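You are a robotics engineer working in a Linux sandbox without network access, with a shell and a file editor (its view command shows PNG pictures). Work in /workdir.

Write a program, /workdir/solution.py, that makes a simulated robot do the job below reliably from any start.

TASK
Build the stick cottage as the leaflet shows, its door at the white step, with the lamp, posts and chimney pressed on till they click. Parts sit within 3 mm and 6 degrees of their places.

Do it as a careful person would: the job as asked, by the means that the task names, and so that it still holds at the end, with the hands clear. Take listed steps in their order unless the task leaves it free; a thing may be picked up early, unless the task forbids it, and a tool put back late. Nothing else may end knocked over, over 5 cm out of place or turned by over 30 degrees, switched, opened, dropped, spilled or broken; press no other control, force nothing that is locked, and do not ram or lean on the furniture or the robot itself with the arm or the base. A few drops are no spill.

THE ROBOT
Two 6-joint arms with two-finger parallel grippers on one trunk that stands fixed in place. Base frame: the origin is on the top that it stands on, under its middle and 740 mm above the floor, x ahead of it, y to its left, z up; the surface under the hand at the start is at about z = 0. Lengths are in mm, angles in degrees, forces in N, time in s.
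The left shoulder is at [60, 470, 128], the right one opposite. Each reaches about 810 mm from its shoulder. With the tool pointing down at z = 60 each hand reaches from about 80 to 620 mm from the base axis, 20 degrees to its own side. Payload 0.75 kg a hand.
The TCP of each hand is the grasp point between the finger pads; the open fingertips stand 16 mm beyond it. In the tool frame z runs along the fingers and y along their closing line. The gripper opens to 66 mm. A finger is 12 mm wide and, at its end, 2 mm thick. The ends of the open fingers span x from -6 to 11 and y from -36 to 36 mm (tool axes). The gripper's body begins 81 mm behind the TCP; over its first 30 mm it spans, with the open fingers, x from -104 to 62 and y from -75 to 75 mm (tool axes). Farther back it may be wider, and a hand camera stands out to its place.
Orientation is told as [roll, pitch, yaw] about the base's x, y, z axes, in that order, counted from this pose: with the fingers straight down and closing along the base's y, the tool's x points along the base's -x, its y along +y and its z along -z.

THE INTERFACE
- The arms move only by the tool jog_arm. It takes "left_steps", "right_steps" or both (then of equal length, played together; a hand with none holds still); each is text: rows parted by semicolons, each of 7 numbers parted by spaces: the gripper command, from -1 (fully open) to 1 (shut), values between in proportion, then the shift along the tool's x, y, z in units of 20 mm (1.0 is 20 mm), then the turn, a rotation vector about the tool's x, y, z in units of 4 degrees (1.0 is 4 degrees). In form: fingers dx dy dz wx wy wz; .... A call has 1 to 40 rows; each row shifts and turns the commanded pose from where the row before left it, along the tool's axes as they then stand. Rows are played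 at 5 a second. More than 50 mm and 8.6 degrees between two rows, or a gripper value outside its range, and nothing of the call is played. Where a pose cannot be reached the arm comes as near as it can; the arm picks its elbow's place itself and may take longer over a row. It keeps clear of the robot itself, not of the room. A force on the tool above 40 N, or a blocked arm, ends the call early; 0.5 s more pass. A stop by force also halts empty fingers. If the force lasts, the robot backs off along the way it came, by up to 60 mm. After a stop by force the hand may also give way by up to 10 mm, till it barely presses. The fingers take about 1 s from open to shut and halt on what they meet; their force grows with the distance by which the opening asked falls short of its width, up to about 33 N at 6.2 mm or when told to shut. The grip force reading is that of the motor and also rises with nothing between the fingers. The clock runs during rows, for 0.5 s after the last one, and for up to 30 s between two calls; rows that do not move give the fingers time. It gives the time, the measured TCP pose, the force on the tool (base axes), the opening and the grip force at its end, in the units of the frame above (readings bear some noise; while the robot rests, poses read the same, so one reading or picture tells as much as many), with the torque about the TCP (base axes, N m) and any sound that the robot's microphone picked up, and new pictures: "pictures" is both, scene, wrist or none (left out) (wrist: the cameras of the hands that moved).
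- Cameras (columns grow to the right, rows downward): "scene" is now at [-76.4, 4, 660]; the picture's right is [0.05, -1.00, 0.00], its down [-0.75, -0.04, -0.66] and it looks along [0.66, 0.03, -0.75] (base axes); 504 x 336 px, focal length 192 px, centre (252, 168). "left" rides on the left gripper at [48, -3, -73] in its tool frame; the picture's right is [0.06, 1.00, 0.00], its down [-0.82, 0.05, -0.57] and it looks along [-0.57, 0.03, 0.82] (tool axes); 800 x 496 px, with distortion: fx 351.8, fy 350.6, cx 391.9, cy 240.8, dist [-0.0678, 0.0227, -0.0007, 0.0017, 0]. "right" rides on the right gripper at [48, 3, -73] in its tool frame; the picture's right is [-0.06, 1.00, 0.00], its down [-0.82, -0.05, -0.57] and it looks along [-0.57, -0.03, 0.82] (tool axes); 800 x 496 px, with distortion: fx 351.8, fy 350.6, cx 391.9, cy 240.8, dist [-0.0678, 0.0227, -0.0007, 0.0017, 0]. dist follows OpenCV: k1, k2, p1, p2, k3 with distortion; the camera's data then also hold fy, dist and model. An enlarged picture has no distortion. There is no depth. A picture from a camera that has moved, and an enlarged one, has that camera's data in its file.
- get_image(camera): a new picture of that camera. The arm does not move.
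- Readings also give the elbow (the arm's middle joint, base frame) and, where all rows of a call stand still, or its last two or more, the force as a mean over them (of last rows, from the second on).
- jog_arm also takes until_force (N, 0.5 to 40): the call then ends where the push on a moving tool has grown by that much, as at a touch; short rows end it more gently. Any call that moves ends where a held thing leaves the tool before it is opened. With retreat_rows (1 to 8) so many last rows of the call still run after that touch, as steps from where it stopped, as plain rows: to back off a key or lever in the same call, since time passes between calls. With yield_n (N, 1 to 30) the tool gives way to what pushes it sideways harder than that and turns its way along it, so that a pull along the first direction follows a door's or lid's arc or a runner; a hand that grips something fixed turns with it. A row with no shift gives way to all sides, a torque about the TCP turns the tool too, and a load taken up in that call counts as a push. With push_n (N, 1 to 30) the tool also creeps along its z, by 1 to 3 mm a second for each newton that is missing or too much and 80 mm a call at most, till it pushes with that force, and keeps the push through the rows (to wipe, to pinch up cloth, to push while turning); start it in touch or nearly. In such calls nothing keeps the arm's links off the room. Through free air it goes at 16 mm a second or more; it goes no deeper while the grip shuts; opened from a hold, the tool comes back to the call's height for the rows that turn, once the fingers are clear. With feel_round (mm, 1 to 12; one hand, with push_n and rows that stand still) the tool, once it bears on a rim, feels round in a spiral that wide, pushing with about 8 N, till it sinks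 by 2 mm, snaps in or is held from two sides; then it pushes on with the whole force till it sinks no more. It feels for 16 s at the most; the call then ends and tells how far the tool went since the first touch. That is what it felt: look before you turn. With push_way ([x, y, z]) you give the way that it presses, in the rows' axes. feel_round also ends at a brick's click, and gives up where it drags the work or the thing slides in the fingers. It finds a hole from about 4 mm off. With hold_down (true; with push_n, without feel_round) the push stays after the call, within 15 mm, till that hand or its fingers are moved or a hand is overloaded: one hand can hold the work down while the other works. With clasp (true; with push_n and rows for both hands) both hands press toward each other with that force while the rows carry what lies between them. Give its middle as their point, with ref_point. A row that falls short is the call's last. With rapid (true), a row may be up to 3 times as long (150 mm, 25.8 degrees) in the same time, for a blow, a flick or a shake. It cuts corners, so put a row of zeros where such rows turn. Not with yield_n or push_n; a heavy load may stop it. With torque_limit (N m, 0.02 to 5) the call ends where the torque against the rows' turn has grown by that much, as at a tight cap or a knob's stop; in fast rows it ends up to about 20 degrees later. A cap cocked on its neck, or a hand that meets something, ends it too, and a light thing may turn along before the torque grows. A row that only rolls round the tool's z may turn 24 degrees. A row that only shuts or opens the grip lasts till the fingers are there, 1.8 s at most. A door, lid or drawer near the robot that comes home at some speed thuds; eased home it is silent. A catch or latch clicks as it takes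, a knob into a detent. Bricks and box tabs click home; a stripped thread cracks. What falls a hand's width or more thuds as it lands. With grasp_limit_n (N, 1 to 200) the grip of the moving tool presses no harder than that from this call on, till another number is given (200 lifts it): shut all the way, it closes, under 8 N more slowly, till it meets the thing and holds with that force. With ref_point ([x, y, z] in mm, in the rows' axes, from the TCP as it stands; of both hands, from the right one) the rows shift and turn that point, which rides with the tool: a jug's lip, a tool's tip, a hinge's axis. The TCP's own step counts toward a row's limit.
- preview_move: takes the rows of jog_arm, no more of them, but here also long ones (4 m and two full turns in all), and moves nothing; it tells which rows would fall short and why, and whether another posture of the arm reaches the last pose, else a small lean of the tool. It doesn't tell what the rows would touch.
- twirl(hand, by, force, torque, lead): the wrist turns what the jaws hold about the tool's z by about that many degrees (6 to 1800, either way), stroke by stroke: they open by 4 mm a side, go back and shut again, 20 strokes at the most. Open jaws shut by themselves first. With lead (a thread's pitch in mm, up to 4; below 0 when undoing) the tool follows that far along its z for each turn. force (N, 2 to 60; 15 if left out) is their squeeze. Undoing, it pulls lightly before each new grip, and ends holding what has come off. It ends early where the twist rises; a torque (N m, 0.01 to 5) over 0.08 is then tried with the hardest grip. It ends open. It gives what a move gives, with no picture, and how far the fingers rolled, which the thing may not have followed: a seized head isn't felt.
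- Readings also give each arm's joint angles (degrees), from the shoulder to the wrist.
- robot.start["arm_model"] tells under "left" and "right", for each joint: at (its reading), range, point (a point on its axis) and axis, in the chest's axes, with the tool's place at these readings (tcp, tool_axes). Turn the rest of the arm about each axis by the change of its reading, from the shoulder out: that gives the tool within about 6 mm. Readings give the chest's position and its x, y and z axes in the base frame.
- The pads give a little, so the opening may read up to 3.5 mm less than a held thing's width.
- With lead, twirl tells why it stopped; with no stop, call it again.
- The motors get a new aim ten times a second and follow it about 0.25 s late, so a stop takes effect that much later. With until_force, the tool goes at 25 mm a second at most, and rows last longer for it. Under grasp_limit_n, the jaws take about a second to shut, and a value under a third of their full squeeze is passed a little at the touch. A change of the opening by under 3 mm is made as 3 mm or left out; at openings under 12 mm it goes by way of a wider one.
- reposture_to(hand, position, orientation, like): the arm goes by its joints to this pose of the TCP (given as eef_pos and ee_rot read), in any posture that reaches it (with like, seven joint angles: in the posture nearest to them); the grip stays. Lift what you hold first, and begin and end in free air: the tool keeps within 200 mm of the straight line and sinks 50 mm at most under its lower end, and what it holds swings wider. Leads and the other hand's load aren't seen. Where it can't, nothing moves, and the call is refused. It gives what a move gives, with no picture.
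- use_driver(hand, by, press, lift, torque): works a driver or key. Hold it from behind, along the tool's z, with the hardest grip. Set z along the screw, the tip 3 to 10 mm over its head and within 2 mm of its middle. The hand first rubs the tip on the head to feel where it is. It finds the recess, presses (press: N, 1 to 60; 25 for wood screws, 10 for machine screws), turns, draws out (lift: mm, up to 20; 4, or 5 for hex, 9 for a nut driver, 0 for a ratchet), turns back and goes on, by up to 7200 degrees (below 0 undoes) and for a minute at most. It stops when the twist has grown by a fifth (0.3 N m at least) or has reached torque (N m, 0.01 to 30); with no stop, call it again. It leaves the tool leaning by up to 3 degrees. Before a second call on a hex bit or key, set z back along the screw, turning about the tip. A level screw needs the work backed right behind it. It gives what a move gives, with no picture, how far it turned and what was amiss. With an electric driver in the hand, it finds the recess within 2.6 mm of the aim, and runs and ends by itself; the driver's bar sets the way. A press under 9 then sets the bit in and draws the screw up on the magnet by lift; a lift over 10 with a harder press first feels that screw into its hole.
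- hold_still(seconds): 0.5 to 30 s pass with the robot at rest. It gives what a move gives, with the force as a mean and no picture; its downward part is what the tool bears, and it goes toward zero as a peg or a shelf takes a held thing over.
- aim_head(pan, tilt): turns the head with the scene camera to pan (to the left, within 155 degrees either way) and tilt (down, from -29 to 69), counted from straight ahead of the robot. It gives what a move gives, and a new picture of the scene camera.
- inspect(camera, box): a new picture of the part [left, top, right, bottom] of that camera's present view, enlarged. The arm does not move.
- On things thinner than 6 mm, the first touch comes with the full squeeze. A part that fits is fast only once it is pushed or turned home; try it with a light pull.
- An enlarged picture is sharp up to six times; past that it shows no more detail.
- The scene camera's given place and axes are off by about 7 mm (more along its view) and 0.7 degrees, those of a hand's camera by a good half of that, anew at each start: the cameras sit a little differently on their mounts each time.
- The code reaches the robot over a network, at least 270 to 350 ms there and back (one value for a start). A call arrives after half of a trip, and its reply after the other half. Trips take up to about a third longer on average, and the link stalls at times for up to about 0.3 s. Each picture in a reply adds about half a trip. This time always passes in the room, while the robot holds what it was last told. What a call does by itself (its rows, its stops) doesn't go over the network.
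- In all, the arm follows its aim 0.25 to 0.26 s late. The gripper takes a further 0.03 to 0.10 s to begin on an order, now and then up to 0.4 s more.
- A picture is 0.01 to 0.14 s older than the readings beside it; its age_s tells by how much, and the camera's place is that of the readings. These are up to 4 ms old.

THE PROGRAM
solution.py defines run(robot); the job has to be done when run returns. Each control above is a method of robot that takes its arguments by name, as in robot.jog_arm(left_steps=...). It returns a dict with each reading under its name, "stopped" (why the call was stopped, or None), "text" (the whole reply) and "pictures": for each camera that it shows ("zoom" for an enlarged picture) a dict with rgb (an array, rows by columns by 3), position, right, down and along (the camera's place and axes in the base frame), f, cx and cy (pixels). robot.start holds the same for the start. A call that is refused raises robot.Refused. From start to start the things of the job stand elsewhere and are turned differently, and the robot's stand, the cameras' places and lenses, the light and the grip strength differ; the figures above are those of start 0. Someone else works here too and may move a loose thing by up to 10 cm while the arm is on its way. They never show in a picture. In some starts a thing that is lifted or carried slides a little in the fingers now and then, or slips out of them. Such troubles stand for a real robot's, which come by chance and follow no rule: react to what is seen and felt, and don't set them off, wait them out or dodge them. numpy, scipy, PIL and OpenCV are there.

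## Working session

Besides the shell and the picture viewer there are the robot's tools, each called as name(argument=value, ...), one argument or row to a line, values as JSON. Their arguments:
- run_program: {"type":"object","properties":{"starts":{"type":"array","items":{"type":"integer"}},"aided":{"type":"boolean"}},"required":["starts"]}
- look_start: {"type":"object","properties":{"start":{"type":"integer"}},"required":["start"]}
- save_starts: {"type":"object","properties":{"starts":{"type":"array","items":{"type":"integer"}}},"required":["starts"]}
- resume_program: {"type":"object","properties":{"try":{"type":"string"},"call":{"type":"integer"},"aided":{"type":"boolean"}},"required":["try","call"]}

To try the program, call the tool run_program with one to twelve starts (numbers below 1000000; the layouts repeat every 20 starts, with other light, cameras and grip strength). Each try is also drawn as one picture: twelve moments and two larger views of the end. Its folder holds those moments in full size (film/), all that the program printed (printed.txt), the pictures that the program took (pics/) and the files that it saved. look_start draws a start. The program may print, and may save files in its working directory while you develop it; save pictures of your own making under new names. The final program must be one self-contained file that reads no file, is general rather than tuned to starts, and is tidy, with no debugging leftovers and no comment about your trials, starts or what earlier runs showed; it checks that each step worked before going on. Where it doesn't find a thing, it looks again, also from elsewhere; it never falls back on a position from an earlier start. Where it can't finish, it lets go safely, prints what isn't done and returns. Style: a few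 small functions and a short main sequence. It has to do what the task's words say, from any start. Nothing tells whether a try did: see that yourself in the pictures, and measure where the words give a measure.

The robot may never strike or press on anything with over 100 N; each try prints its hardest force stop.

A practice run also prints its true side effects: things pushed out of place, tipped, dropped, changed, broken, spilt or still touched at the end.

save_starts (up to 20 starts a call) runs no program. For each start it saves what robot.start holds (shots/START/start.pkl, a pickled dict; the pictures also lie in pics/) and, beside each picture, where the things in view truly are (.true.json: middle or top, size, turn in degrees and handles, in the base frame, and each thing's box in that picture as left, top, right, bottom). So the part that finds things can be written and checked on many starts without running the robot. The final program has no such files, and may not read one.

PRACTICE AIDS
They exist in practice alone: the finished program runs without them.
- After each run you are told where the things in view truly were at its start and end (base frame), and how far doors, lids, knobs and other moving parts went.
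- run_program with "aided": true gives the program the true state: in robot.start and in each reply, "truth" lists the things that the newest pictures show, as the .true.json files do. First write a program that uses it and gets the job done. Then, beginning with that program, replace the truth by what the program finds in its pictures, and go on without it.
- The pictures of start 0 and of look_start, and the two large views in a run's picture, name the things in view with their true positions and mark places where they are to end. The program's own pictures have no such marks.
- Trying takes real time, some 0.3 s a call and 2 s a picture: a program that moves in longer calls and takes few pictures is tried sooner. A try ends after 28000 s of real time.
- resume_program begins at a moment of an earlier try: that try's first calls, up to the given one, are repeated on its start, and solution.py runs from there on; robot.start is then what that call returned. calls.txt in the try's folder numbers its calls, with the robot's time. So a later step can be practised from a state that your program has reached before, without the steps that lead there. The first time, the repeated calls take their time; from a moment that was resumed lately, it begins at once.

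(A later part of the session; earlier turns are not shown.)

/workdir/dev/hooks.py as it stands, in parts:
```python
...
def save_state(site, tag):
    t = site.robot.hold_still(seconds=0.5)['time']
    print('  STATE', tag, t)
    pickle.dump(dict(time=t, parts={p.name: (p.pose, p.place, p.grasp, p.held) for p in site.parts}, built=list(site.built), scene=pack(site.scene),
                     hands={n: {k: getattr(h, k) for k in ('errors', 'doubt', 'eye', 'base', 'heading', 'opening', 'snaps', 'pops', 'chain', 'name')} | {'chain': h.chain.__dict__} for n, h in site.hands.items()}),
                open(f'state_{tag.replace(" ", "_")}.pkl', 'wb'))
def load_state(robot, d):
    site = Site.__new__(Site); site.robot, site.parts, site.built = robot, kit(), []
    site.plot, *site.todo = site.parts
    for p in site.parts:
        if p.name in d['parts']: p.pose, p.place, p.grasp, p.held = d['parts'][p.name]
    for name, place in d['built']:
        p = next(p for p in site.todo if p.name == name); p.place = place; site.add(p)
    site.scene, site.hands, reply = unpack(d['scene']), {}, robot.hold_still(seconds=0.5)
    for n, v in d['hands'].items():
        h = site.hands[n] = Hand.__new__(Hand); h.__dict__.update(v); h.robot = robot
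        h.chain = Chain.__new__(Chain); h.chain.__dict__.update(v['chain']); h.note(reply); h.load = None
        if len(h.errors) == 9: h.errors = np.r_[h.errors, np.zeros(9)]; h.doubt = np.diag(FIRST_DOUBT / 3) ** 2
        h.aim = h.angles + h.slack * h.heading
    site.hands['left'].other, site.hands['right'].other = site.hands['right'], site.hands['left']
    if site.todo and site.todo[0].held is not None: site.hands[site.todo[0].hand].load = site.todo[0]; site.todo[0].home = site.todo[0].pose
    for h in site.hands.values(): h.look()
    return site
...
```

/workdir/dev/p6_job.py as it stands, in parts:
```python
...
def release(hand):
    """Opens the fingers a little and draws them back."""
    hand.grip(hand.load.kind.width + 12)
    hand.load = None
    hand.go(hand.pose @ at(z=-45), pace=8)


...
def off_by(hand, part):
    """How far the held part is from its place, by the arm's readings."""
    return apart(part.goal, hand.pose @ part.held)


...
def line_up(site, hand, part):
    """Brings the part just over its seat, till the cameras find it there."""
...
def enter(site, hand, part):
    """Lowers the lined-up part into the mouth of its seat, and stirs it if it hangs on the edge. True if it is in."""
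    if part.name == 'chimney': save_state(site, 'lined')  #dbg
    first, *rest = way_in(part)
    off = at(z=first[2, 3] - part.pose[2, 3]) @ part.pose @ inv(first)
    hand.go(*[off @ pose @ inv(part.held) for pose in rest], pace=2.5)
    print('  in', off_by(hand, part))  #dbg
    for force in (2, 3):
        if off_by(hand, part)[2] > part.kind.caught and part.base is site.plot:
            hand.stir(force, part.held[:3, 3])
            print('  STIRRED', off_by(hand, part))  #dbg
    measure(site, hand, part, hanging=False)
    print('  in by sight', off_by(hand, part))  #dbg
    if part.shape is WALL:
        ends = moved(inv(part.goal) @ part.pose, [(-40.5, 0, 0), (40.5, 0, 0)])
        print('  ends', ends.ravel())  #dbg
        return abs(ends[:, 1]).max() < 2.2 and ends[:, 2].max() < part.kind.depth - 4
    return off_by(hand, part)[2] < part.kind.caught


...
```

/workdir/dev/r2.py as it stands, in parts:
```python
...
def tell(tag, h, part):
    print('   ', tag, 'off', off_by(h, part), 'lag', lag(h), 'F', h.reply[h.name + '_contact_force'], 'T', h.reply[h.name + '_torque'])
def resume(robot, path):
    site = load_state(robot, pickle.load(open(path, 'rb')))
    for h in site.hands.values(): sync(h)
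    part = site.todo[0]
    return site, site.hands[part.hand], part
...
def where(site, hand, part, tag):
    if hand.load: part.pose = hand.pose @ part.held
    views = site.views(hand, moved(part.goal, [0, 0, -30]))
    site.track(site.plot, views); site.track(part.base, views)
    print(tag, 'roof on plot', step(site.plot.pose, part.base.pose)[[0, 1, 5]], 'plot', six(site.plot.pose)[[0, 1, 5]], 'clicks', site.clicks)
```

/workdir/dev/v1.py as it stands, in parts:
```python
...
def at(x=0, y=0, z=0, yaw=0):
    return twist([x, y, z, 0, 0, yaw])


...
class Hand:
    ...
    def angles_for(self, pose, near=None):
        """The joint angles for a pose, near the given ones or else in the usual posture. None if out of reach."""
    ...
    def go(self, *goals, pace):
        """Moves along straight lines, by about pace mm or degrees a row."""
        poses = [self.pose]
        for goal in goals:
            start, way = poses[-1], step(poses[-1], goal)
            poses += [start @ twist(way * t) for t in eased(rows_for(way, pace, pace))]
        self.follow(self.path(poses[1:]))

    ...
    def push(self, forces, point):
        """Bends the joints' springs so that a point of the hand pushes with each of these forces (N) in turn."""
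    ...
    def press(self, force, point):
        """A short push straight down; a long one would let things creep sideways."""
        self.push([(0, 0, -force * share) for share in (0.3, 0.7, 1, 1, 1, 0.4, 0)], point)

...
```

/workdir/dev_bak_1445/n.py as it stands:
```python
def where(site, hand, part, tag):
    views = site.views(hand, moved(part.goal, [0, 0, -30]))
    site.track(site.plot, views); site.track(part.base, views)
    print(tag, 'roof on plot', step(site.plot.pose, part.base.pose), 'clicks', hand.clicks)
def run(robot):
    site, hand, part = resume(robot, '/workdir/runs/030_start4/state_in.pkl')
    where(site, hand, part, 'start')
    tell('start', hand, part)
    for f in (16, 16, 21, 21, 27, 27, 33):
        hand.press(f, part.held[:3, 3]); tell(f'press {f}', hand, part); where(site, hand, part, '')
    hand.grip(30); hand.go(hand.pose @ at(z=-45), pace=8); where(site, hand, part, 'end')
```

View /tmp/v.png

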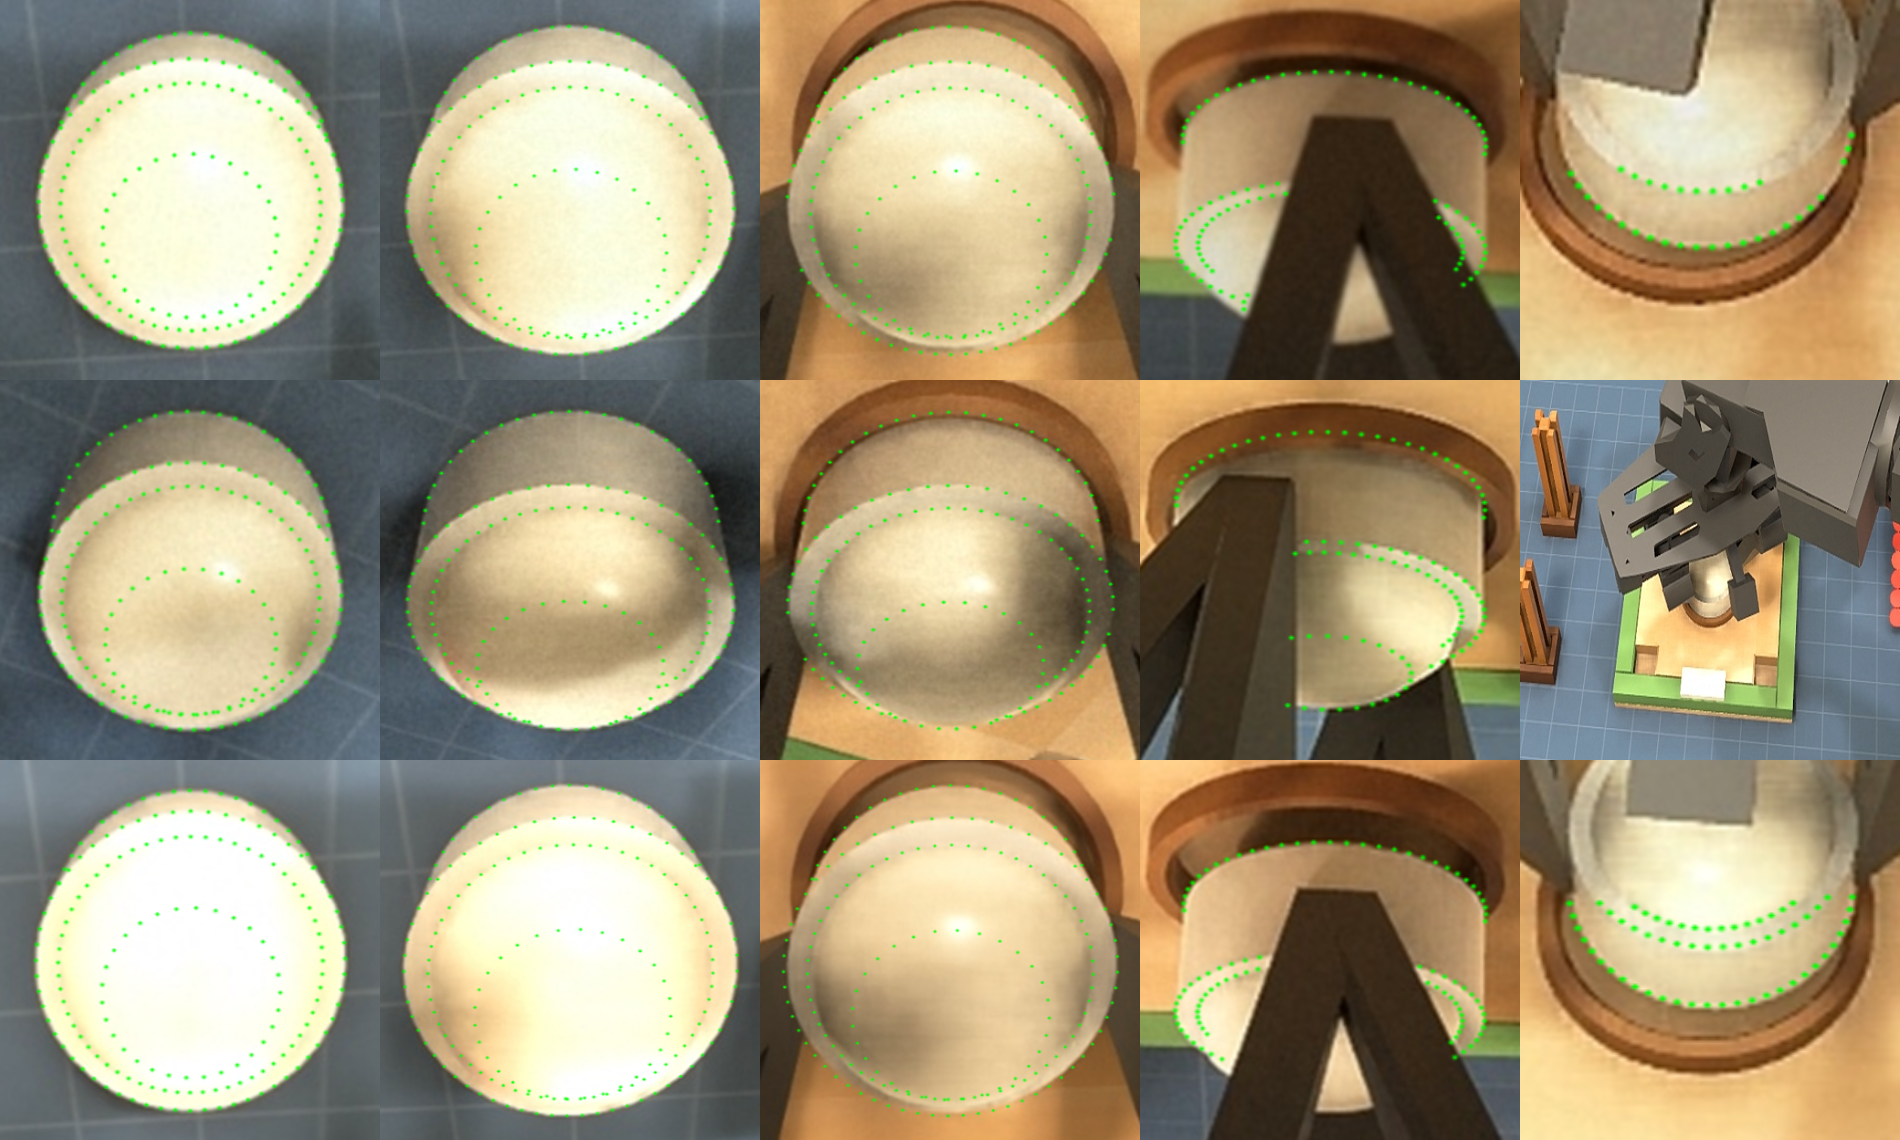

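```bash
cd /workdir; for r in 2011 2012 2013 2014; do echo "## $r"; awk '/===== right window/,/===== roof/' runs/041_start$r/printed.txt | grep -v "by reading" | grep -E "=====|by sight|  in |ends|down|plot|!!|FINAL|held ch"| cut -c1-150; done; ls runs/041_start2012/*chimney*
```

```text
## 2011
===== right window wall lean 15 t 508.0
     plot plot [-11.92   7.96   1.11] 1 0.77
     held change [ 3.08  0.11  0.79  0.05 -2.69  0.25] 0.89 5
   by sight   [ -1.63   0.61 -12.26   0.     2.49  -0.11]
     plot plot [-11.85   7.96   1.1 ] 1 0.78
     held change [-0.26 -0.19 -0.23 -0.14  0.15 -0.11] 0.91 5
   by sight   [ 0.59 -0.23  1.08  0.02 -0.15  0.09]
  in [-1.74 -1.52 58.31 -0.14 -0.07 -0.07]
     plot plot [-12.6    7.07   1.03] 1 0.77
     held change [ 0.46  0.41  0.06  0.36 -0.29  0.01] 0.89 1
  in by sight [-0.46 -0.26 58.42  0.24 -0.34  0.03]
  ends [-40.96  -0.27  58.17  40.04  -0.24  58.66]
  down [ 1.83  1.61  2.66  0.45 -0.24  0.07]
     plot plot [-11.91   7.38   1.25] 1 0.77
  FINAL right window wall [ 0.16  0.14  0.41 -0.3  -0.01  0.01] 0.94
===== door wall lean 15 t 562.3
     plot plot [-11.95   7.32   1.25] 1 0.74
     held change [ 0.47 -0.43  0.5  -0.51 -0.51  0.04] 0.81 5
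   by sight   [ 0.81  1.   -9.53 -0.06  0.28 -0.23]
     plot plot [-11.92   7.34   1.27] 1 0.75
     held change [-0.48  0.   -0.11  0.03  0.31 -0.07] 0.82 5
   by sight   [0.32 0.04 0.26 0.06 0.24 0.33]
      !! 615.4 None ['heard: pop'] w 2.8
  in [-1.27 -2.8  55.55 -0.38 -0.13 -0.08]
     plot plot [-12.54   5.95   2.07] 1 0.74
     held change [ 0.14 -0.14 -0.29 -0.03 -0.1  -0.02] 0.9 1
  in by sight [-0.33 -0.55 55.27 -0.27 -0.18 -0.91]
  ends [-41.03   0.99  55.47  39.96  -0.29  55.08]
  down [ 0.03  4.    3.9   0.63 -0.02  0.04]
     plot plot [-12.5    8.3    1.24] 1 0.74
  FINAL door wall [-0.06 -0.06 -0.27 -0.07 -0.01 -0.07] 0.89
===== roof lean 25 t 626.0
## 2012
===== right window wall lean 25 t 489.3
     plot plot [-5.72  1.08  1.79] 1 0.73
     held change [ 4.09 -0.38 -0.14 -0.28 -2.28 -0.09] 0.85 5
   by sight   [ -3.03  -0.07 -11.23   0.46   1.96   0.41]
     plot plot [-5.78  0.99  1.73] 1 0.74
     held change [-0.13 -0.1   0.55 -0.17 -0.26  0.1 ] 0.88 5
   by sight   [ 0.51 -0.05  0.84 -0.48  0.5  -0.25]
  in [-1.28 -1.44 57.51 -0.02 -0.68  0.19]
     plot plot [-5.98  0.33  1.69] 1 0.74
     held change [ 0.47  0.21 -0.03  0.18 -0.01 -0.23] 0.85 1
  in by sight [-0.52 -0.53 57.51  0.14 -0.68 -0.02]
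  ends [-41.03  -0.5   57.02  39.96  -0.53  57.99]
  down [ 1.11  1.54  1.07  0.45 -0.05 -0.14]
     plot plot [-5.42  0.73  1.73] 1 0.71
  FINAL right window wall [-0.49  0.44  0.48  0.11 -0.04 -0.08] 0.96
===== door wall lean 20 t 553.7
     plot plot [-5.87  0.62  1.66] 1 0.74
     held change [ 1.48 -0.79 -2.91 -0.74 -0.78  0.17] 0.87 5
   by sight   [-1.63 -1.33 -6.63 -0.51  0.42 -0.34]
     plot plot [-5.86  0.58  1.67] 1 0.76
     held change [-0.28  0.11  0.19  0.04  0.07  0.06] 0.87 5
   by sight   [ 0.19  0.18 -0.65 -0.14  0.3   0.17]
  in [-0.62 -2.02 56.61  0.02  0.12 -0.12]
     plot plot [-6.61 -0.67  2.28] 1 0.75
     held change [-0.05  0.11 -0.43  0.2   0.14  0.1 ] 0.86 1
  in by sight [-0.12 -0.36 56.13 -0.14  0.32 -0.63]
  ends [-40.86   0.58  56.23  40.14  -0.31  56.04]
  down [-0.08  2.57  2.39  0.22 -0.43 -0.12]
     plot plot [-6.44  0.81  1.6 ] 1 0.75
  FINAL door wall [ 0.3  -0.14 -0.26 -0.12  0.01 -0.11] 0.89
===== roof lean 30 t 611.9
## 2013
===== right window wall lean 35 t 526.1
     plot plot [-3.74  5.29  0.5 ] 1 0.72
     held change [ 1.39  0.32  0.99  0.31 -1.07  0.14] 0.87 5
   by sight   [ 0.23  0.44 -9.    0.19  1.11 -0.14]
     plot plot [-3.74  5.39  0.56] 1 0.73
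     held change [-0.07  0.04 -0.18  0.05 -0.01 -0.02] 0.89 5
   by sight   [ 0.66 -0.01  0.64 -0.41  0.42 -0.03]
  in [-0.97 -1.02 57.55  0.09 -0.1  -0.05]
     plot plot [-4.07  5.13  0.47] 1 0.75
     held change [-0.5   0.28 -0.12  0.21  0.37 -0.1 ] 0.86 1
  in by sight [-1.05 -0.44 57.41  0.29  0.28 -0.06]
  ends [-41.55  -0.4   57.6   39.45  -0.47  57.21]
  down [1.1  1.38 2.1  0.55 0.   0.11]
     plot plot [-3.53  5.46  0.76] 1 0.73
  FINAL right window wall [-0.06 -0.97  0.27 -1.    0.01 -0.06] 0.98
===== door wall lean 25 t 594.9
     plot plot [-3.24  5.6   0.84] 1 0.72
     held change [ 1.01 -0.29 -0.14 -0.29 -0.71 -0.22] 0.85 5
   by sight   [-0.14  0.5  -7.79 -0.07  0.1   0.11]
     plot plot [-3.2   5.63  0.84] 1 0.73
     held change [-0.45  0.07 -0.13  0.05  0.29  0.04] 0.86 5
   by sight   [-0.04  0.38  0.36 -0.34  0.29 -0.19]
  in [-1.03 -2.64 56.04 -0.32 -0.14  0.03]
     plot plot [-3.98  4.29  1.52] 1 0.74
     held change [ 0.27 -0.16 -0.29 -0.08 -0.12 -0.05] 0.85 1
  in by sight [-0.21 -0.45 55.74 -0.21 -0.21 -0.73]
  ends [-40.94   0.74  55.89  40.06  -0.3   55.59]
  down [-0.18  3.3   3.4   0.58 -0.01  0.16]
     plot plot [-4.45  6.33  0.84] 1 0.76
  FINAL door wall [-0.56 -0.21 -0.01 -0.24  0.03 -0.03] 0.95
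===== roof lean 35 t 661.6
## 2014
===== right window wall lean 0 t 505.8
     plot plot [-2.74 -1.47 -1.04] 1 0.74
     held change [ 2.34 -0.75  0.14 -0.74 -2.26 -0.02] 0.88 5
   by sight   [-2.86  0.24 -8.06  1.34  2.29 -0.03]
     plot plot [-2.73 -1.63 -1.06] 1 0.74
     held change [-0.03  0.06  0.28  0.08 -0.15 -0.08] 0.87 5
   by sight   [-0.44 -0.75 -0.32 -0.49  0.4   0.16]
     plot plot [-2.72 -1.57 -1.06] 1 0.73
     held change [ 0.   -0.06 -0.02 -0.05  0.07  0.04] 0.87 5
   by sight   [-0.85 -0.27 -0.19 -0.57  0.21  0.16]
     plot plot [-2.72 -1.6  -1.05] 1 0.76
     held change [-0.09  0.01 -0.17 -0.   -0.27 -0.07] 0.84 5
   by sight   [ 0.49  0.8   1.16 -0.29  0.23  0.43]
  in [ 0.36 -0.89 59.72  0.61 -0.28 -0.73]
     plot plot [-2.42 -2.03 -1.13] 1 0.72
     held change [0.32 0.15 0.11 0.14 0.01 0.21] 0.82 1
  in by sight [ 0.66 -0.25 59.88  0.72 -0.27 -0.37]
  ends [-39.83   0.02  59.7   41.17  -0.5   60.06]
  down [-0.06  0.44  1.2   0.08 -0.3   0.38]
     plot plot [-2.28 -1.9  -1.12] 1 0.72
  FINAL right window wall [-0.29  0.13  0.46 -0.06 -0.2   0.25] 0.92
===== door wall lean 10 t 608.3
     plot plot [-2.41 -1.93 -1.1 ] 1 0.77
     held change [ 1.45 -1.01 -0.16 -0.87 -1.24 -0.28] 0.84 5
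   by sight   [-1.43 -1.08 -8.33 -0.46  0.65  0.51]
     plot plot [-2.42 -1.99 -1.15] 1 0.74
     held change [-0.39 -0.26  0.18 -0.24  0.21 -0.  ] 0.79 5
   by sight   [-0.09  0.36  0.11 -0.15  0.49 -0.18]
  in [-0.   -1.42 57.63  0.06 -0.33 -0.07]
     plot plot [-3.14 -2.92 -0.6 ] 1 0.73
     held change [ 0.34  0.56 -0.5   0.51 -0.23  0.18] 0.88 1
  in by sight [ 0.1   0.14 57.08  0.28  0.21 -0.46]
  ends [-40.36   0.23  56.89  40.63  -0.42  57.28]
  down [ 0.56  1.82  1.39  0.37 -0.4  -0.  ]
     plot plot [-2.92 -2.2  -0.92] 1 0.67
  FINAL door wall [ 0.76 -1.25 -0.47 -1.01 -0.16  0.09] 0.96
===== roof lean 15 t 677.4
runs/041_start2012/k045_chimney.jpg
runs/041_start2012/k046_chimney.jpg
runs/041_start2012/k047_chimney.jpg
runs/041_start2012/k048_chimney.jpg
runs/041_start2012/k049_chimney.jpg
runs/041_start2012/k050_chimney.jpg
runs/041_start2012/k051_chimney.jpg
runs/041_start2012/k052_chimney.jpg
runs/041_start2012/k053_chimney.jpg
runs/041_start2012/k054_chimney.jpg
runs/041_start2012/k055_chimney.jpg
runs/041_start2012/k056_chimney.jpg
runs/041_start2012/k057_chimney.jpg
runs/041_start2012/k058_chimney.jpg
runs/041_start2012/k059_chimney.jpg
runs/041_start2012/k060_chimney.jpg
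runs/041_start2012/k061_chimney.jpg
runs/041_start2012/k062_chimney.jpg
```

```bash
cd /workdir; python3 - <<'E'
import re,glob
for f in sorted(glob.glob('runs/0[34][0-9]_*/printed.txt')):
    if f[5:8] not in('036','040','041'): continue
    part=''
    for l in open(f):
        if l.startswith('====='): part=l[6:].split('lean')[0].strip(); lean=l.split('lean')[1].split()[0]
        if part!='chimney': continue
        v=[float(x) for x in re.findall(r'-?\d+\.\d*',l)]
        fm=lambda v:' '.join(f'{x:5.1f}' for x in v)
        if l.startswith('   by sight'): before=v
        if l.startswith('  in ['): rd=v
        if l.startswith('  in by sight'): print(f[5:-12].ljust(14),lean,'before',fm([-x for x in before]),'| read',fm(rd),'| sight',fm(v),'OK' if v[2]<6.5 else '')
E
```

```text
036_start1     15 before   0.3   0.2   0.2  -0.1   0.8   0.5 | read  -0.3  -0.5   5.6   0.5   0.6   0.8 | sight  -0.8  -0.3   5.6   0.6   0.9   1.0 OK
036_start1     15 before   0.3   0.5   2.3   0.8  -0.7   0.3 | read  -0.6   1.0   9.2   1.3  -1.1   0.4 | sight  -0.5   0.6   9.0   1.1  -1.0   0.4 
036_start1     15 before  -0.2   0.3  -0.0  -0.8  -0.3   0.2 | read  -0.4   1.1   7.9  -0.3  -0.6   0.4 | sight  -0.3   0.6   7.8  -0.6  -0.7   0.0 
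036_start1     15 before   0.2   0.1  -1.9  -0.8  -0.7  -0.1 | read   0.0   0.3   4.9  -0.6  -0.8   0.0 | sight  -0.4   0.2   4.8  -0.6  -0.8   0.6 OK
036_start2     5 before  -0.1  -0.2   0.6  -0.7  -0.3   1.0 | read  -1.0   0.5   2.2  -0.7  -0.2   1.0 | sight  -0.5   0.1   2.3  -1.1  -0.4   0.4 OK
036_start6     0 before   0.4  -0.3  -0.9  -0.3   0.4   0.4 | read  -1.0   0.6   2.1  -0.3   0.7   0.5 | sight  -0.3   0.2   2.2  -0.5   0.6   0.8 OK
040_start10    0 before   0.2   0.6   0.5   0.3  -0.2  -0.8 | read  -0.5   0.4   4.7   0.6  -0.2  -0.7 | sight  -0.5   0.2   4.7   0.6   0.1  -0.7 OK
040_start7     5 before   0.6   0.3  -0.5  -0.8   0.1  -0.1 | read  -0.2   0.5   1.3  -0.5   0.1   0.3 | sight  -0.2   0.3   1.5  -0.4   0.3   0.4 OK
040_start8     0 before   0.9   0.5   1.0  -0.7   0.3   0.7 | read   0.4   0.1   4.4  -0.8   0.2   0.9 | sight   0.3   0.4   4.4  -0.8   0.0   0.8 OK
040_start9     15 before  -0.5   0.0  -2.5  -0.4   0.2  -0.1 | read  -0.6   0.6   7.7   0.1  -0.1   0.1 | sight  -0.4   0.5   7.8  -0.0  -0.2  -0.1 
040_start9     15 before   0.1  -1.0   0.3   0.5   0.1   0.4 | read  -0.0   0.6   8.2   1.1  -0.2   0.5 | sight   0.1   0.5   8.0   0.8  -0.3   0.1 
040_start9     15 before   0.1  -0.5   0.1  -0.2   0.1   0.5 | read  -0.2   0.2   1.4   0.2  -0.1   0.8 | sight  -0.0   0.2   1.5   0.2  -0.2   0.6 OK
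041_start2011  15 before  -0.3  -0.1   0.0   0.3  -0.2   0.6 | read  -0.5   0.6   8.3   0.8  -0.5   0.8 | sight  -0.4   0.6   8.1   0.8  -0.6   0.3 
041_start2011  15 before  -0.3   0.0   0.8   0.3  -0.1  -0.2 | read  -0.7  -1.0   7.0   0.7  -0.6   0.0 | sight  -0.4  -0.4   6.9   0.9  -0.7  -0.1 
041_start2011  15 before  -0.1   0.3   0.8   0.2   0.1   0.4 | read  -0.0   1.3   8.6   0.9  -0.4   0.4 | sight   0.2   0.9   8.4   0.5  -0.6  -0.1 
041_start2011  15 before   0.4   0.2  -1.4   0.2  -0.2   0.2 | read   0.3   0.9   8.2   0.9  -0.6   0.2 | sight   0.2   0.6   8.1   0.8  -0.7  -0.0 
041_start2011  15 before  -0.1   0.8   0.1   0.3  -0.1   0.3 | read   0.1   1.3   8.6   0.9  -0.7   0.2 | sight  -0.1   1.1   8.6   0.9  -0.7   0.2 
041_start2011  15 before  -0.5   0.4  -1.0   0.3   0.0   0.1 | read  -0.3   0.9   8.0   0.9  -0.5   0.1 | sight  -0.5   0.4   7.9   1.0  -0.5  -0.3 
041_start2012  25 before  -0.7  -0.5   0.7  -0.2  -0.2   0.8 | read  -1.3   1.0   8.4   0.7  -0.6   0.8 | sight  -1.0   0.6   8.6   0.7  -0.5   0.3 
041_start2012  25 before  -0.6  -0.3   2.0   0.3  -0.5   0.4 | read  -0.6   1.0   8.7   0.9  -0.9   0.7 | sight  -1.0   0.6   8.7   0.9  -0.7   0.7 
041_start2012  25 before   0.2   0.4   0.9   0.0  -0.8   0.0 | read  -0.1   1.4   8.5   0.6  -1.1   0.5 | sight  -0.4   1.0   8.8   1.0  -0.8   0.3 
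041_start2012  25 before   0.6  -0.3   0.5   0.5  -0.1   0.7 | read  -0.1   0.5   8.2   1.1  -0.5   0.9 | sight   0.0  -0.1   8.0   0.5  -0.3   0.5 
041_start2012  25 before  -0.1  -0.6   1.4   0.6  -0.2   0.2 | read  -0.4   0.2   7.9   1.1  -0.6   0.7 | sight  -0.5   0.1   8.0   1.0  -0.2   0.3 
041_start2012  25 before  -0.4  -0.6   0.7  -0.3  -0.0   0.3 | read  -0.2   0.9   8.3   0.2  -0.4   0.7 | sight  -0.5   0.4   8.4   0.5  -0.3   0.5 
041_start2013  30 before   0.1  -0.6   0.3   0.0  -0.2   0.3 | read  -0.2   0.3   4.2   0.1  -0.3   0.8 | sight  -0.2   0.3   4.4   0.4  -0.1   0.9 OK
041_start2014  10 before  -0.4   0.2   0.1   0.3  -0.1  -0.0 | read  -0.3   0.6   8.7   1.1  -0.6   0.2 | sight  -0.1   0.3   8.3   0.7  -0.5   0.0 
041_start2014  10 before  -0.2   0.0   1.5   0.6   0.2  -0.1 | read  -0.2   1.3   8.6   1.4  -0.3   0.5 | sight  -0.2   0.7   8.4   1.1  -0.5   0.3 
041_start2014  10 before  -0.1  -0.5   0.8   0.3   0.0   0.2 | read  -0.3  -0.1   3.9   0.5  -0.1   0.5 | sight  -0.1   0.1   3.7   0.3  -0.2   0.5 OK
```

View /workdir/runs/041_start2012/k059_chimney.jpg

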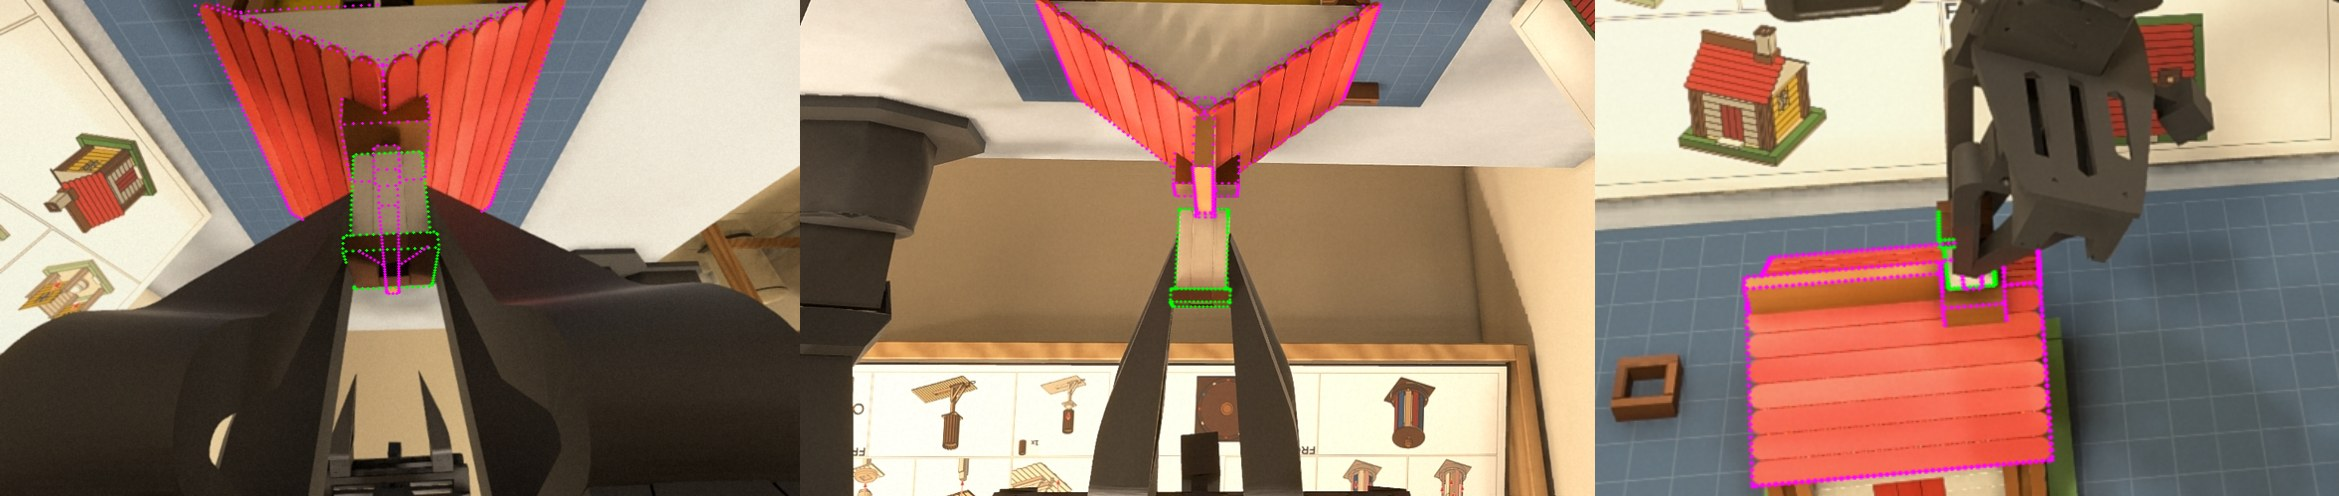

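```bash
cd /workdir; cat dev/r2.py; echo ------; cat dev/n.py; echo; grep -n "STATE" runs/041_start2012/printed.txt; grep -n " 841.3\| 841\.[0-9]" runs/041_start2012/calls.txt | cut -c1-120; sed -n 1,3p runs/041_start2012/calls.txt | cut -c1-200
```

```text
_play = Hand.play
def play(self, steps):
    for s in steps: self.cmd = self.cmd @ twist(s)
    _play(self, steps)
Hand.play = play
def slack(h): return h.slack
def sync(h): h.cmd = h.chain.forward(h.angles + slack(h) * h.heading - SAG)[0] @ inv(TIP)
def lag(h): return h.chain.solve(h.cmd @ TIP, h.angles) + SAG - h.angles
def bend(h): return np.degrees(np.degrees(h.chain.forward(h.angles)[1][:3]) / 1000 / STIFFNESS)
def tell(tag, h, part):
    print('   ', tag, 'off', off_by(h, part), 'lag', lag(h), 'F', h.reply[h.name + '_contact_force'], 'T', h.reply[h.name + '_torque'])
def resume(robot, path):
    site = load_state(robot, pickle.load(open(path, 'rb')))
    for h in site.hands.values(): sync(h)
    part = site.todo[0]
    return site, site.hands[part.hand], part
def bear(h, force, lead=0):
    want = np.array(force) @ bend(h)
    want = want + lead * slack(h) * np.sign(np.array([0, 0, -1]) @ bend(h)) * [0, 1, 1, 0, 0, 0]
    h.drive(h.angles + np.linspace(lag(h), want, 3))
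def bend(h, point=None):
    pose, slope = h.chain.forward(h.angles + h.errors[:6])
    lever = np.zeros(3) if point is None else pose[:3, :3] @ point
    J = slope[:3] + np.cross(slope[3:].T, lever).T
    return h.base[:3, :3] @ np.degrees(np.degrees(J) / 1000 / STIFFNESS)
def bear(h, force, point, rows=2):
    want = np.array(force) @ bend(h, point)
    change = want - getattr(h, 'load', np.zeros(6)); h.load = want
    h.lead = np.clip(getattr(h, 'lead', slack(h) * h.heading) + 4 * change, -slack(h), slack(h))
    h.drive(h.angles + np.linspace(lag(h), want + h.lead, rows + 1))
def from_sets(robot, start, run, name):
    st = pickle.load(open(f'/workdir/shots/{start}/start.pkl', 'rb')); s = [s for s in pickle.load(open(f"/workdir/runs/{run}/sets.pkl", "rb")) if s["name"] == name][-1]
    class Old: pass
    old = Old(); old.start = st
    scene = View(st['pictures']['scene']); board = find_board(scene); scene.pose = inv(board) @ scene.read
    reply = robot.hold_still(seconds=0.5); hands = {}
    for n, _, pose in s['hands']:
        h = Hand(old, n, inv(board)); h.note(reply)
        for _ in range(3):
            slope = np.array([apart(h.pose, h.pose_at(h.angles, 0.01 * u)) for u in np.eye(18)]).T / 0.01
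            gain = h.doubt @ slope.T @ inv(slope @ h.doubt @ slope.T + np.eye(6) * 0.01)
            h.errors = h.errors + gain @ apart(h.pose, pose)
        h.doubt = h.doubt - gain @ slope @ h.doubt + np.eye(18) * 0.01
        h.opening = 66 if h.width > 60 else round(h.width)
        hands[n] = {k: getattr(h, k) for k in ('errors', 'doubt', 'eye', 'base', 'heading', 'opening', 'snaps', 'pops', 'name')} | {'chain': h.chain.__dict__}
    scene.pose = s['views'][2]['pose']
    K = {p.name: p for p in kit()}
    parts = {n: (at(*p[:2, 3], {'plot': 19, 'roof': 94}.get(n, 19), six(p)[5]), K[n].place, None, None) for n, p in s['parts']}
    return load_state(robot, dict(parts=parts, built=s['built'] + [(name, K[name].place)], scene=pack(scene), hands=hands))
def where(site, hand, part, tag):
    if hand.load: part.pose = hand.pose @ part.held
    views = site.views(hand, moved(part.goal, [0, 0, -30]))
    site.track(site.plot, views); site.track(part.base, views)
    print(tag, 'roof on plot', step(site.plot.pose, part.base.pose)[[0, 1, 5]], 'plot', six(site.plot.pose)[[0, 1, 5]], 'clicks', site.clicks)
------
def run(robot):
    site, hand, part = resume(robot, '/workdir/runs/036_start1/state_lined.pkl')
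    where(site, hand, part, 'start')
    line_up(site, hand, part)
    print(enter(site, hand, part))
    where(site, hand, part, 'in')
    for f in (15, 15, 15, 18, 18, 21, 21, 24):
        hand.press(f, part.held[:3, 3]); tell(f'press {f}', hand, part); where(site, hand, part, '')
    release(hand); where(site, hand, part, 'end')

266:  STATE lined 723.4
280:  STATE lined 745.3
294:  STATE lined 767.4
309:  STATE lined 793.4
323:  STATE lined 815.1
338:  STATE lined 841.3
419:419 841.3 s hold_still
1 2.2 s get_image
2 3.1 s get_image
3 9.2 s jog_arm
```

```bash
cd /workdir; python3 - <<'E'
p='dev/hooks.py'; s=open(p).read()
s=s.replace("'snaps', 'pops', 'chain', 'name')}","'snaps', 'pops', 'chain', 'name', 'sightings')}")
s=s.replace("h.__dict__.update(v); h.robot = robot","h.sightings = []; h.__dict__.update(v); h.robot = robot; h.landmarks = site.things")
open(p,'w').write(s)
p='dev/p6_job.py'; s=open(p).read()
s=s.replace(" > part.kind.caught and part.base is site.plot:"," > part.kind.caught:")
open(p,'w').write(s)
E
cat > dev/n.py <<'E'
def save_state(*a): pass
def keep(*a): pass
def run(robot):
    site, hand, part = resume(robot, '/workdir/runs/041_start2012/state_lined.pkl')
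    where(site, hand, part, 'start')
    place = part.place
    for bias in ((0, 0), (0, 0.8), (0, -0.8), (0.8, 0), (-0.8, 0), (0, -1.5), (0, 0)):
        print('BIAS', bias)
        part.place = at(*bias) @ place
        line_up(site, hand, part)
        part.place = place
        print('RESULT', enter(site, hand, part))
        where(site, hand, part, 'in')
        hand.go(at(z=part.kind.depth + 14 - off_by(hand, part)[2]) @ hand.pose, pace=4)
    for _ in range(4):
        line_up(site, hand, part)
        if enter(site, hand, part): break
        hand.go(at(z=part.kind.depth + 14 - off_by(hand, part)[2]) @ hand.pose, pace=4)
    hand.press(5, part.held[:3, 3])
    for f in (2, 3, 4, 5, 6, 8):
        for d in ((1, 0), (-1, 0), (0, 1), (0, -1)):
            if site.clicks != 5: break
            hand.push([(d[0] * f * k, d[1] * f * k, -4) for k in (0.3, 0.7, 1, 1, 1, 1)], part.held[:3, 3]); tell(f'side {f} {d}', hand, part)
            hand.push([(0, 0, -4)] * 2, part.held[:3, 3])
        where(site, hand, part, '')
    for f in (15, 18, 21, 24):
        hand.press(f, part.held[:3, 3]); tell(f'press {f}', hand, part); where(site, hand, part, '')
    release(hand); where(site, hand, part, 'end')
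E
./mk r2.py n.py
```

```text
(no output)
```

resume_program(
  try="041_start2012",
  call=419,
  aided=true,
)

```text
start 2012: the program ran to its end; ended at 1132 s after 182 calls; force stops 0; side effects: none; picture: runs/042_start2012/film.png
truly, at the start (base frame, mm): cottage plot middle [367.0, 64.0, 29.0], turned -89.0 degrees; plain wall middle [422.0, 371.0, 54.0], turned 1.0 degrees; window wall middle [306.0, 308.0, 54.0], turned 1.0 degrees; window wall middle [437.0, -249.0, 54.0], turned 1.0 degrees; door wall middle [320.0, -252.0, 54.0], turned 1.0 degrees; cottage roof middle [417.0, -129.0, 50.0], turned -89.0 degrees; battery puck lamp middle [281.0, -88.0, 32.0], turned -89.0 degrees; grooved post middle [319.0, 188.0, 59.0], turned -89.0 degrees; grooved post middle [409.0, 191.0, 59.0], turned -89.0 degrees; grooved post middle [318.0, 243.0, 59.0], turned -89.0 degrees; grooved post middle [408.0, 246.0, 59.0], turned -89.0 degrees; chimney stack middle [283.0, -173.0, 34.0], turned -89.0 degrees; blue craft board middle [367.0, 64.0, 16.0], turned -89.0 degrees; stick cottage leaflet middle [646.0, 58.0, 133.0], turned -89.0 degrees
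truly, at the end (base frame, mm): cottage plot middle [357.0, 62.0, 29.0], turned -89.0 degrees; window wall middle [356.0, 106.0, 68.0], turned 1.0 degrees; window wall middle [358.0, 16.0, 68.0], turned 2.0 degrees; door wall middle [312.0, 60.0, 68.0], turned 91.0 degrees; cottage roof middle [357.0, 61.0, 125.0], turned -89.0 degrees; battery puck lamp middle [357.0, 62.0, 46.0], turned -85.0 degrees; grooved post middle [313.0, 15.0, 63.0], turned -89.0 degrees; grooved post middle [403.0, 18.0, 63.0], turned -89.0 degrees; grooved post middle [311.0, 106.0, 63.0], turned -89.0 degrees; grooved post middle [401.0, 107.0, 63.0], turned -89.0 degrees; chimney stack middle [357.0, 30.0, 160.0], turned -87.0 degrees; blue craft board middle [367.0, 64.0, 16.0], turned -89.0 degrees; stick cottage leaflet middle [646.0, 58.0, 133.0], turned -89.0 degrees
3  -3.46  -0.9 ] 1 0.71
     held change [ 0.06 -0.16 -0.14 -0.4  -0.05 -0.43] 0.87 1
  in by sight [ 0.   -0.24  1.5  -0.27  0.1   1.79]
     plot plot [-10.02  -2.76  -0.3 ] 1 0.8
     plot roof [-10.89  -3.17  -0.53] 1 0.71
 roof on plot [-0.86 -0.41 -0.23] plot [-10.02  -2.76  -0.3 ] clicks 4
     plot plot [-10.09  -2.8   -0.34] 1 0.78
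     plot roof [-10.81  -3.18  -0.48] 1 0.72
 roof on plot [-0.72 -0.38 -0.14] plot [-10.09  -2.8   -0.34] clicks 4
     plot plot [-10.09  -2.77  -0.32] 1 0.79
     plot roof [-10.87  -3.25  -0.5 ] 1 0.72
 roof on plot [-0.78 -0.48 -0.18] plot [-10.09  -2.77  -0.32] clicks 4
     plot plot [-10.12  -2.78  -0.32] 1 0.8
     plot roof [-10.93  -3.27  -0.51] 1 0.72
 roof on plot [-0.81 -0.5  -0.19] plot [-10.12  -2.78  -0.32] clicks 4
     plot plot [-10.11  -2.79  -0.32] 1 0.79
     plot roof [-10.96  -3.38  -0.59] 1 0.71
 roof on plot [-0.85 -0.6  -0.27] plot [-10.11  -2.79  -0.32] clicks 4
     plot plot [-10.11  -2.76  -0.3 ] 1 0.78
     plot roof [-11.02  -3.62  -0.61] 1 0.71
 roof on plot [-0.9  -0.87 -0.31] plot [-10.11  -2.76  -0.3 ] clicks 4
      !! 1106.5 None ['heard: snap'] w 17.0
    press 15 off [ 0.23 -0.16  0.27 -0.1  -0.1   1.58] lag [-0.14 -0.19 -0.22  0.07  0.24  0.27] F [6.4, 8.5, 2.2] T [-0.15, -0.01, 0.0]
     plot plot [-10.11  -2.82  -0.31] 1 0.81
     plot roof [-10.56  -2.9   -0.67] 1 0.69
 roof on plot [-0.45 -0.09 -0.36] plot [-10.11  -2.82  -0.31] clicks 5
    press 18 off [-0.39 -0.78  0.16 -0.09 -0.2   1.8 ] lag [-0.2  -0.1  -0.17  0.1   0.13  0.18] F [0.9, 1.1, 0.6] T [0.03, -0.01, 0.03]
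     plot plot [-10.12  -2.85  -0.29] 1 0.8
     plot roof [-10.76  -3.24  -0.54] 1 0.72
 roof on plot [-0.63 -0.4  -0.25] plot [-10.12  -2.85  -0.29] clicks 5
    press 21 off [-0.09 -0.62  0.17 -0.08 -0.19  1.78] lag [-0.13 -0.17 -0.04  0.03  0.02  0.15] F [2.0, 1.3, 0.3] T [-0.01, 0.06, 0.06]
     plot plot [-10.1   -2.88  -0.23] 1 0.81
     plot roof [-10.71  -3.49  -0.47] 1 0.71
 roof on plot [-0.6  -0.62 -0.25] plot [-10.1   -2.88  -0.23] clicks 5
    press 24 off [ 0.01 -0.3   0.16  0.01 -0.29  1.66] lag [-0.18 -0.09 -0.21  0.1   0.28  0.02] F [0.8, 1.2, 1.2] T [0.01, 0.03, -0.01]
     plot plot [-10.14  -2.94  -0.25] 1 0.83
     plot roof [-10.63  -3.49  -0.43] 1 0.7
 roof on plot [-0.48 -0.55 -0.18] plot [-10.14  -2.94  -0.25] clicks 5
     plot plot [-10.12  -2.95  -0.23] 1 0.84
     plot roof [-10.64  -3.59  -0.39] 1 0.77
end roof on plot [-0.52 -0.64 -0.16] plot [-10.12  -2.95  -0.23] clicks 5
```

```bash
cd /workdir; grep -vE "by reading|plot plot|plot roof|held change" runs/042_start2012/printed.txt | cut -c1-190
```

```text
start roof on plot [-0.9  -0.84 -1.02] plot [-6.66  0.76  1.57] clicks 5
BIAS (0, 0)
   by sight   [ 1.49  0.44 -1.76 -0.03  0.09 -1.23]
   by sight   [-0.85  0.84  1.33  0.25 -0.24 -0.16]
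  in [-0.1  -0.79  3.86 -0.05  0.23  0.58]
  in by sight [ 0.01 -0.63  3.95 -0.02  0.28 -0.08]
RESULT True
in roof on plot [-0.79 -0.79 -0.92] plot [-6.74  0.73  1.53] clicks 5
BIAS (0, 0.8)
   by sight   [-0.89  2.72 -6.09  0.66 -0.12  1.25]
   by sight   [-0.54  0.26 -1.15 -0.15  0.37 -0.23]
  in [-0.31  1.24  8.15  0.84 -0.66  0.53]
  STIRRED [-1.04 -0.63  1.45  0.06 -0.18  0.84]
  in by sight [-0.29 -0.79  1.62  0.05  0.15  1.21]
RESULT True
in roof on plot [-1.06 -0.91 -0.64] plot [-7.2   0.18  1.33] clicks 5
BIAS (0, -0.8)
   by sight   [ 0.97  0.18  0.31  0.59 -0.75 -0.33]
   by sight   [ 0.41 -0.24 -0.22 -0.45  0.12 -0.53]
  in [-0.45  0.64  7.92  1.23 -0.59  0.94]
  STIRRED [-0.99 -0.61  1.52  0.54 -0.3   0.97]
  in by sight [-0.04 -0.43  1.39  0.31 -0.26  0.71]
RESULT True
in roof on plot [-1.21 -0.99  0.05] plot [-7.86 -0.55  0.95] clicks 5
BIAS (0.8, 0)
   by sight   [ 0.87  1.2  -0.62  0.49 -0.28 -0.74]
   by sight   [ 0.48  0.28 -0.54 -0.25  0.1  -0.76]
  in [ 0.05  0.86  8.23  0.73 -0.48  1.21]
  STIRRED [-1.17 -0.1   1.35 -0.24  0.03  1.62]
  in by sight [ 0.16 -0.36  1.32 -0.28 -0.22  1.95]
RESULT True
in roof on plot [-0.52  0.16 -0.13] plot [-9.01 -1.57  0.21] clicks 5
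BIAS (-0.8, 0)
   by sight   [-1.25  0.33 -0.61  0.79 -0.37 -1.44]
   by sight   [ 0.78 -0.84 -0.13 -0.17  0.31 -0.51]
  in [-1.47  1.04  8.63  0.64 -0.88  0.87]
  STIRRED [-0.31 -0.98  1.44 -0.23 -0.36  0.88]
  in by sight [-0.34 -0.54  1.38 -0.25 -0.15  0.39]
RESULT True
in roof on plot [-0.89 -1.2   0.2 ] plot [-9.09 -1.62  0.23] clicks 5
BIAS (0, -1.5)
   by sight   [ 0.1   0.37 -0.83  0.98 -0.23 -0.11]
   by sight   [ 0.72 -0.9  -0.16 -0.45  0.24 -0.9 ]
   by sight   [ 0.56  0.16  1.62 -0.33  0.31 -0.68]
  in [-0.37 -0.64  5.97  0.43 -0.31  0.58]
  in by sight [-0.36 -0.63  5.89  0.2   0.05  0.6 ]
RESULT True
in roof on plot [-1.34 -1.3   0.03] plot [-9.14 -1.81  0.29] clicks 5
BIAS (0, 0)
   by sight   [ 0.32  1.48 -5.95 -0.26 -0.   -0.39]
   by sight   [-0.55 -0.42 -0.79 -0.25  0.02 -1.07]
  in [ 1.02  0.5   8.59  0.71 -0.7   0.8 ]
  STIRRED [-0.98 -1.21  1.4  -0.36 -0.26  0.76]
  in by sight [-0.06 -0.49  1.38 -0.48 -0.16  0.67]
RESULT True
in roof on plot [-1.17 -1.13  0.12] plot [-10.05  -2.84  -0.32] clicks 5
   by sight   [-0.07  1.24 -1.65  0.84 -0.01 -0.02]
   by sight   [-0.44 -0.46 -1.47 -0.12 -0.05 -0.99]
  in [-0.13  1.11  8.67  0.69 -0.34  1.44]
      !! 1079.1 None ['heard: pop'] w 17.0
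  STIRRED [-0.76  0.44  1.68  0.13  0.16  1.55]
  in by sight [ 0.   -0.24  1.5  -0.27  0.1   1.79]
 roof on plot [-0.86 -0.41 -0.23] plot [-10.02  -2.76  -0.3 ] clicks 4
 roof on plot [-0.72 -0.38 -0.14] plot [-10.09  -2.8   -0.34] clicks 4
 roof on plot [-0.78 -0.48 -0.18] plot [-10.09  -2.77  -0.32] clicks 4
 roof on plot [-0.81 -0.5  -0.19] plot [-10.12  -2.78  -0.32] clicks 4
 roof on plot [-0.85 -0.6  -0.27] plot [-10.11  -2.79  -0.32] clicks 4
 roof on plot [-0.9  -0.87 -0.31] plot [-10.11  -2.76  -0.3 ] clicks 4
      !! 1106.5 None ['heard: snap'] w 17.0
    press 15 off [ 0.23 -0.16  0.27 -0.1  -0.1   1.58] lag [-0.14 -0.19 -0.22  0.07  0.24  0.27] F [6.4, 8.5, 2.2] T [-0.15, -0.01, 0.0]
 roof on plot [-0.45 -0.09 -0.36] plot [-10.11  -2.82  -0.31] clicks 5
    press 18 off [-0.39 -0.78  0.16 -0.09 -0.2   1.8 ] lag [-0.2  -0.1  -0.17  0.1   0.13  0.18] F [0.9, 1.1, 0.6] T [0.03, -0.01, 0.03]
 roof on plot [-0.63 -0.4  -0.25] plot [-10.12  -2.85  -0.29] clicks 5
    press 21 off [-0.09 -0.62  0.17 -0.08 -0.19  1.78] lag [-0.13 -0.17 -0.04  0.03  0.02  0.15] F [2.0, 1.3, 0.3] T [-0.01, 0.06, 0.06]
 roof on plot [-0.6  -0.62 -0.25] plot [-10.1   -2.88  -0.23] clicks 5
    press 24 off [ 0.01 -0.3   0.16  0.01 -0.29  1.66] lag [-0.18 -0.09 -0.21  0.1   0.28  0.02] F [0.8, 1.2, 1.2] T [0.01, 0.03, -0.01]
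 roof on plot [-0.48 -0.55 -0.18] plot [-10.14  -2.94  -0.25] clicks 5
end roof on plot [-0.52 -0.64 -0.16] plot [-10.12  -2.95  -0.23] clicks 5
```

```bash
cd /workdir; cat > dev/n.py <<'E'
def save_state(*a): pass
def keep(*a): pass
def run(robot):
    site, hand, part = resume(robot, '/workdir/runs/041_start2012/state_lined.pkl')
    where(site, hand, part, 'start')
    place = part.place
    for trial in range(10):
        part.place = at(0, -0.2 - 0.5 * (trial % 2)) @ place
        line_up(site, hand, part)
        part.place = place
        print('TRIAL', off_by(hand, part), 'head', hand.heading)
        p0, a0 = hand.pose, hand.angles
        z0 = off_by(hand, part)[2]
        if trial < 5:
            for z in (10.5, 8.5, 6.5, 4.5):
                hand.go(at(z=z - z0) @ p0, pace=2.5); print('    to', z, off_by(hand, part), 'joint miss', hand.angles - hand.angles_for(at(z=z - z0) @ p0, a0), 'moved', hand.angles - a0, hand.heading)
        else:
            z = 4.5
            hand.go(at(z=z - z0) @ p0, pace=2.5); print('    to', z, off_by(hand, part), 'joint miss', hand.angles - hand.angles_for(at(z=z - z0) @ p0, a0), 'moved', hand.angles - a0, hand.heading)
        hand.go(at(z=part.kind.depth + 14 - off_by(hand, part)[2]) @ hand.pose, pace=4)
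    where(site, hand, part, 'end')
E
./mk r2.py n.py
```

```text
(no output)
```

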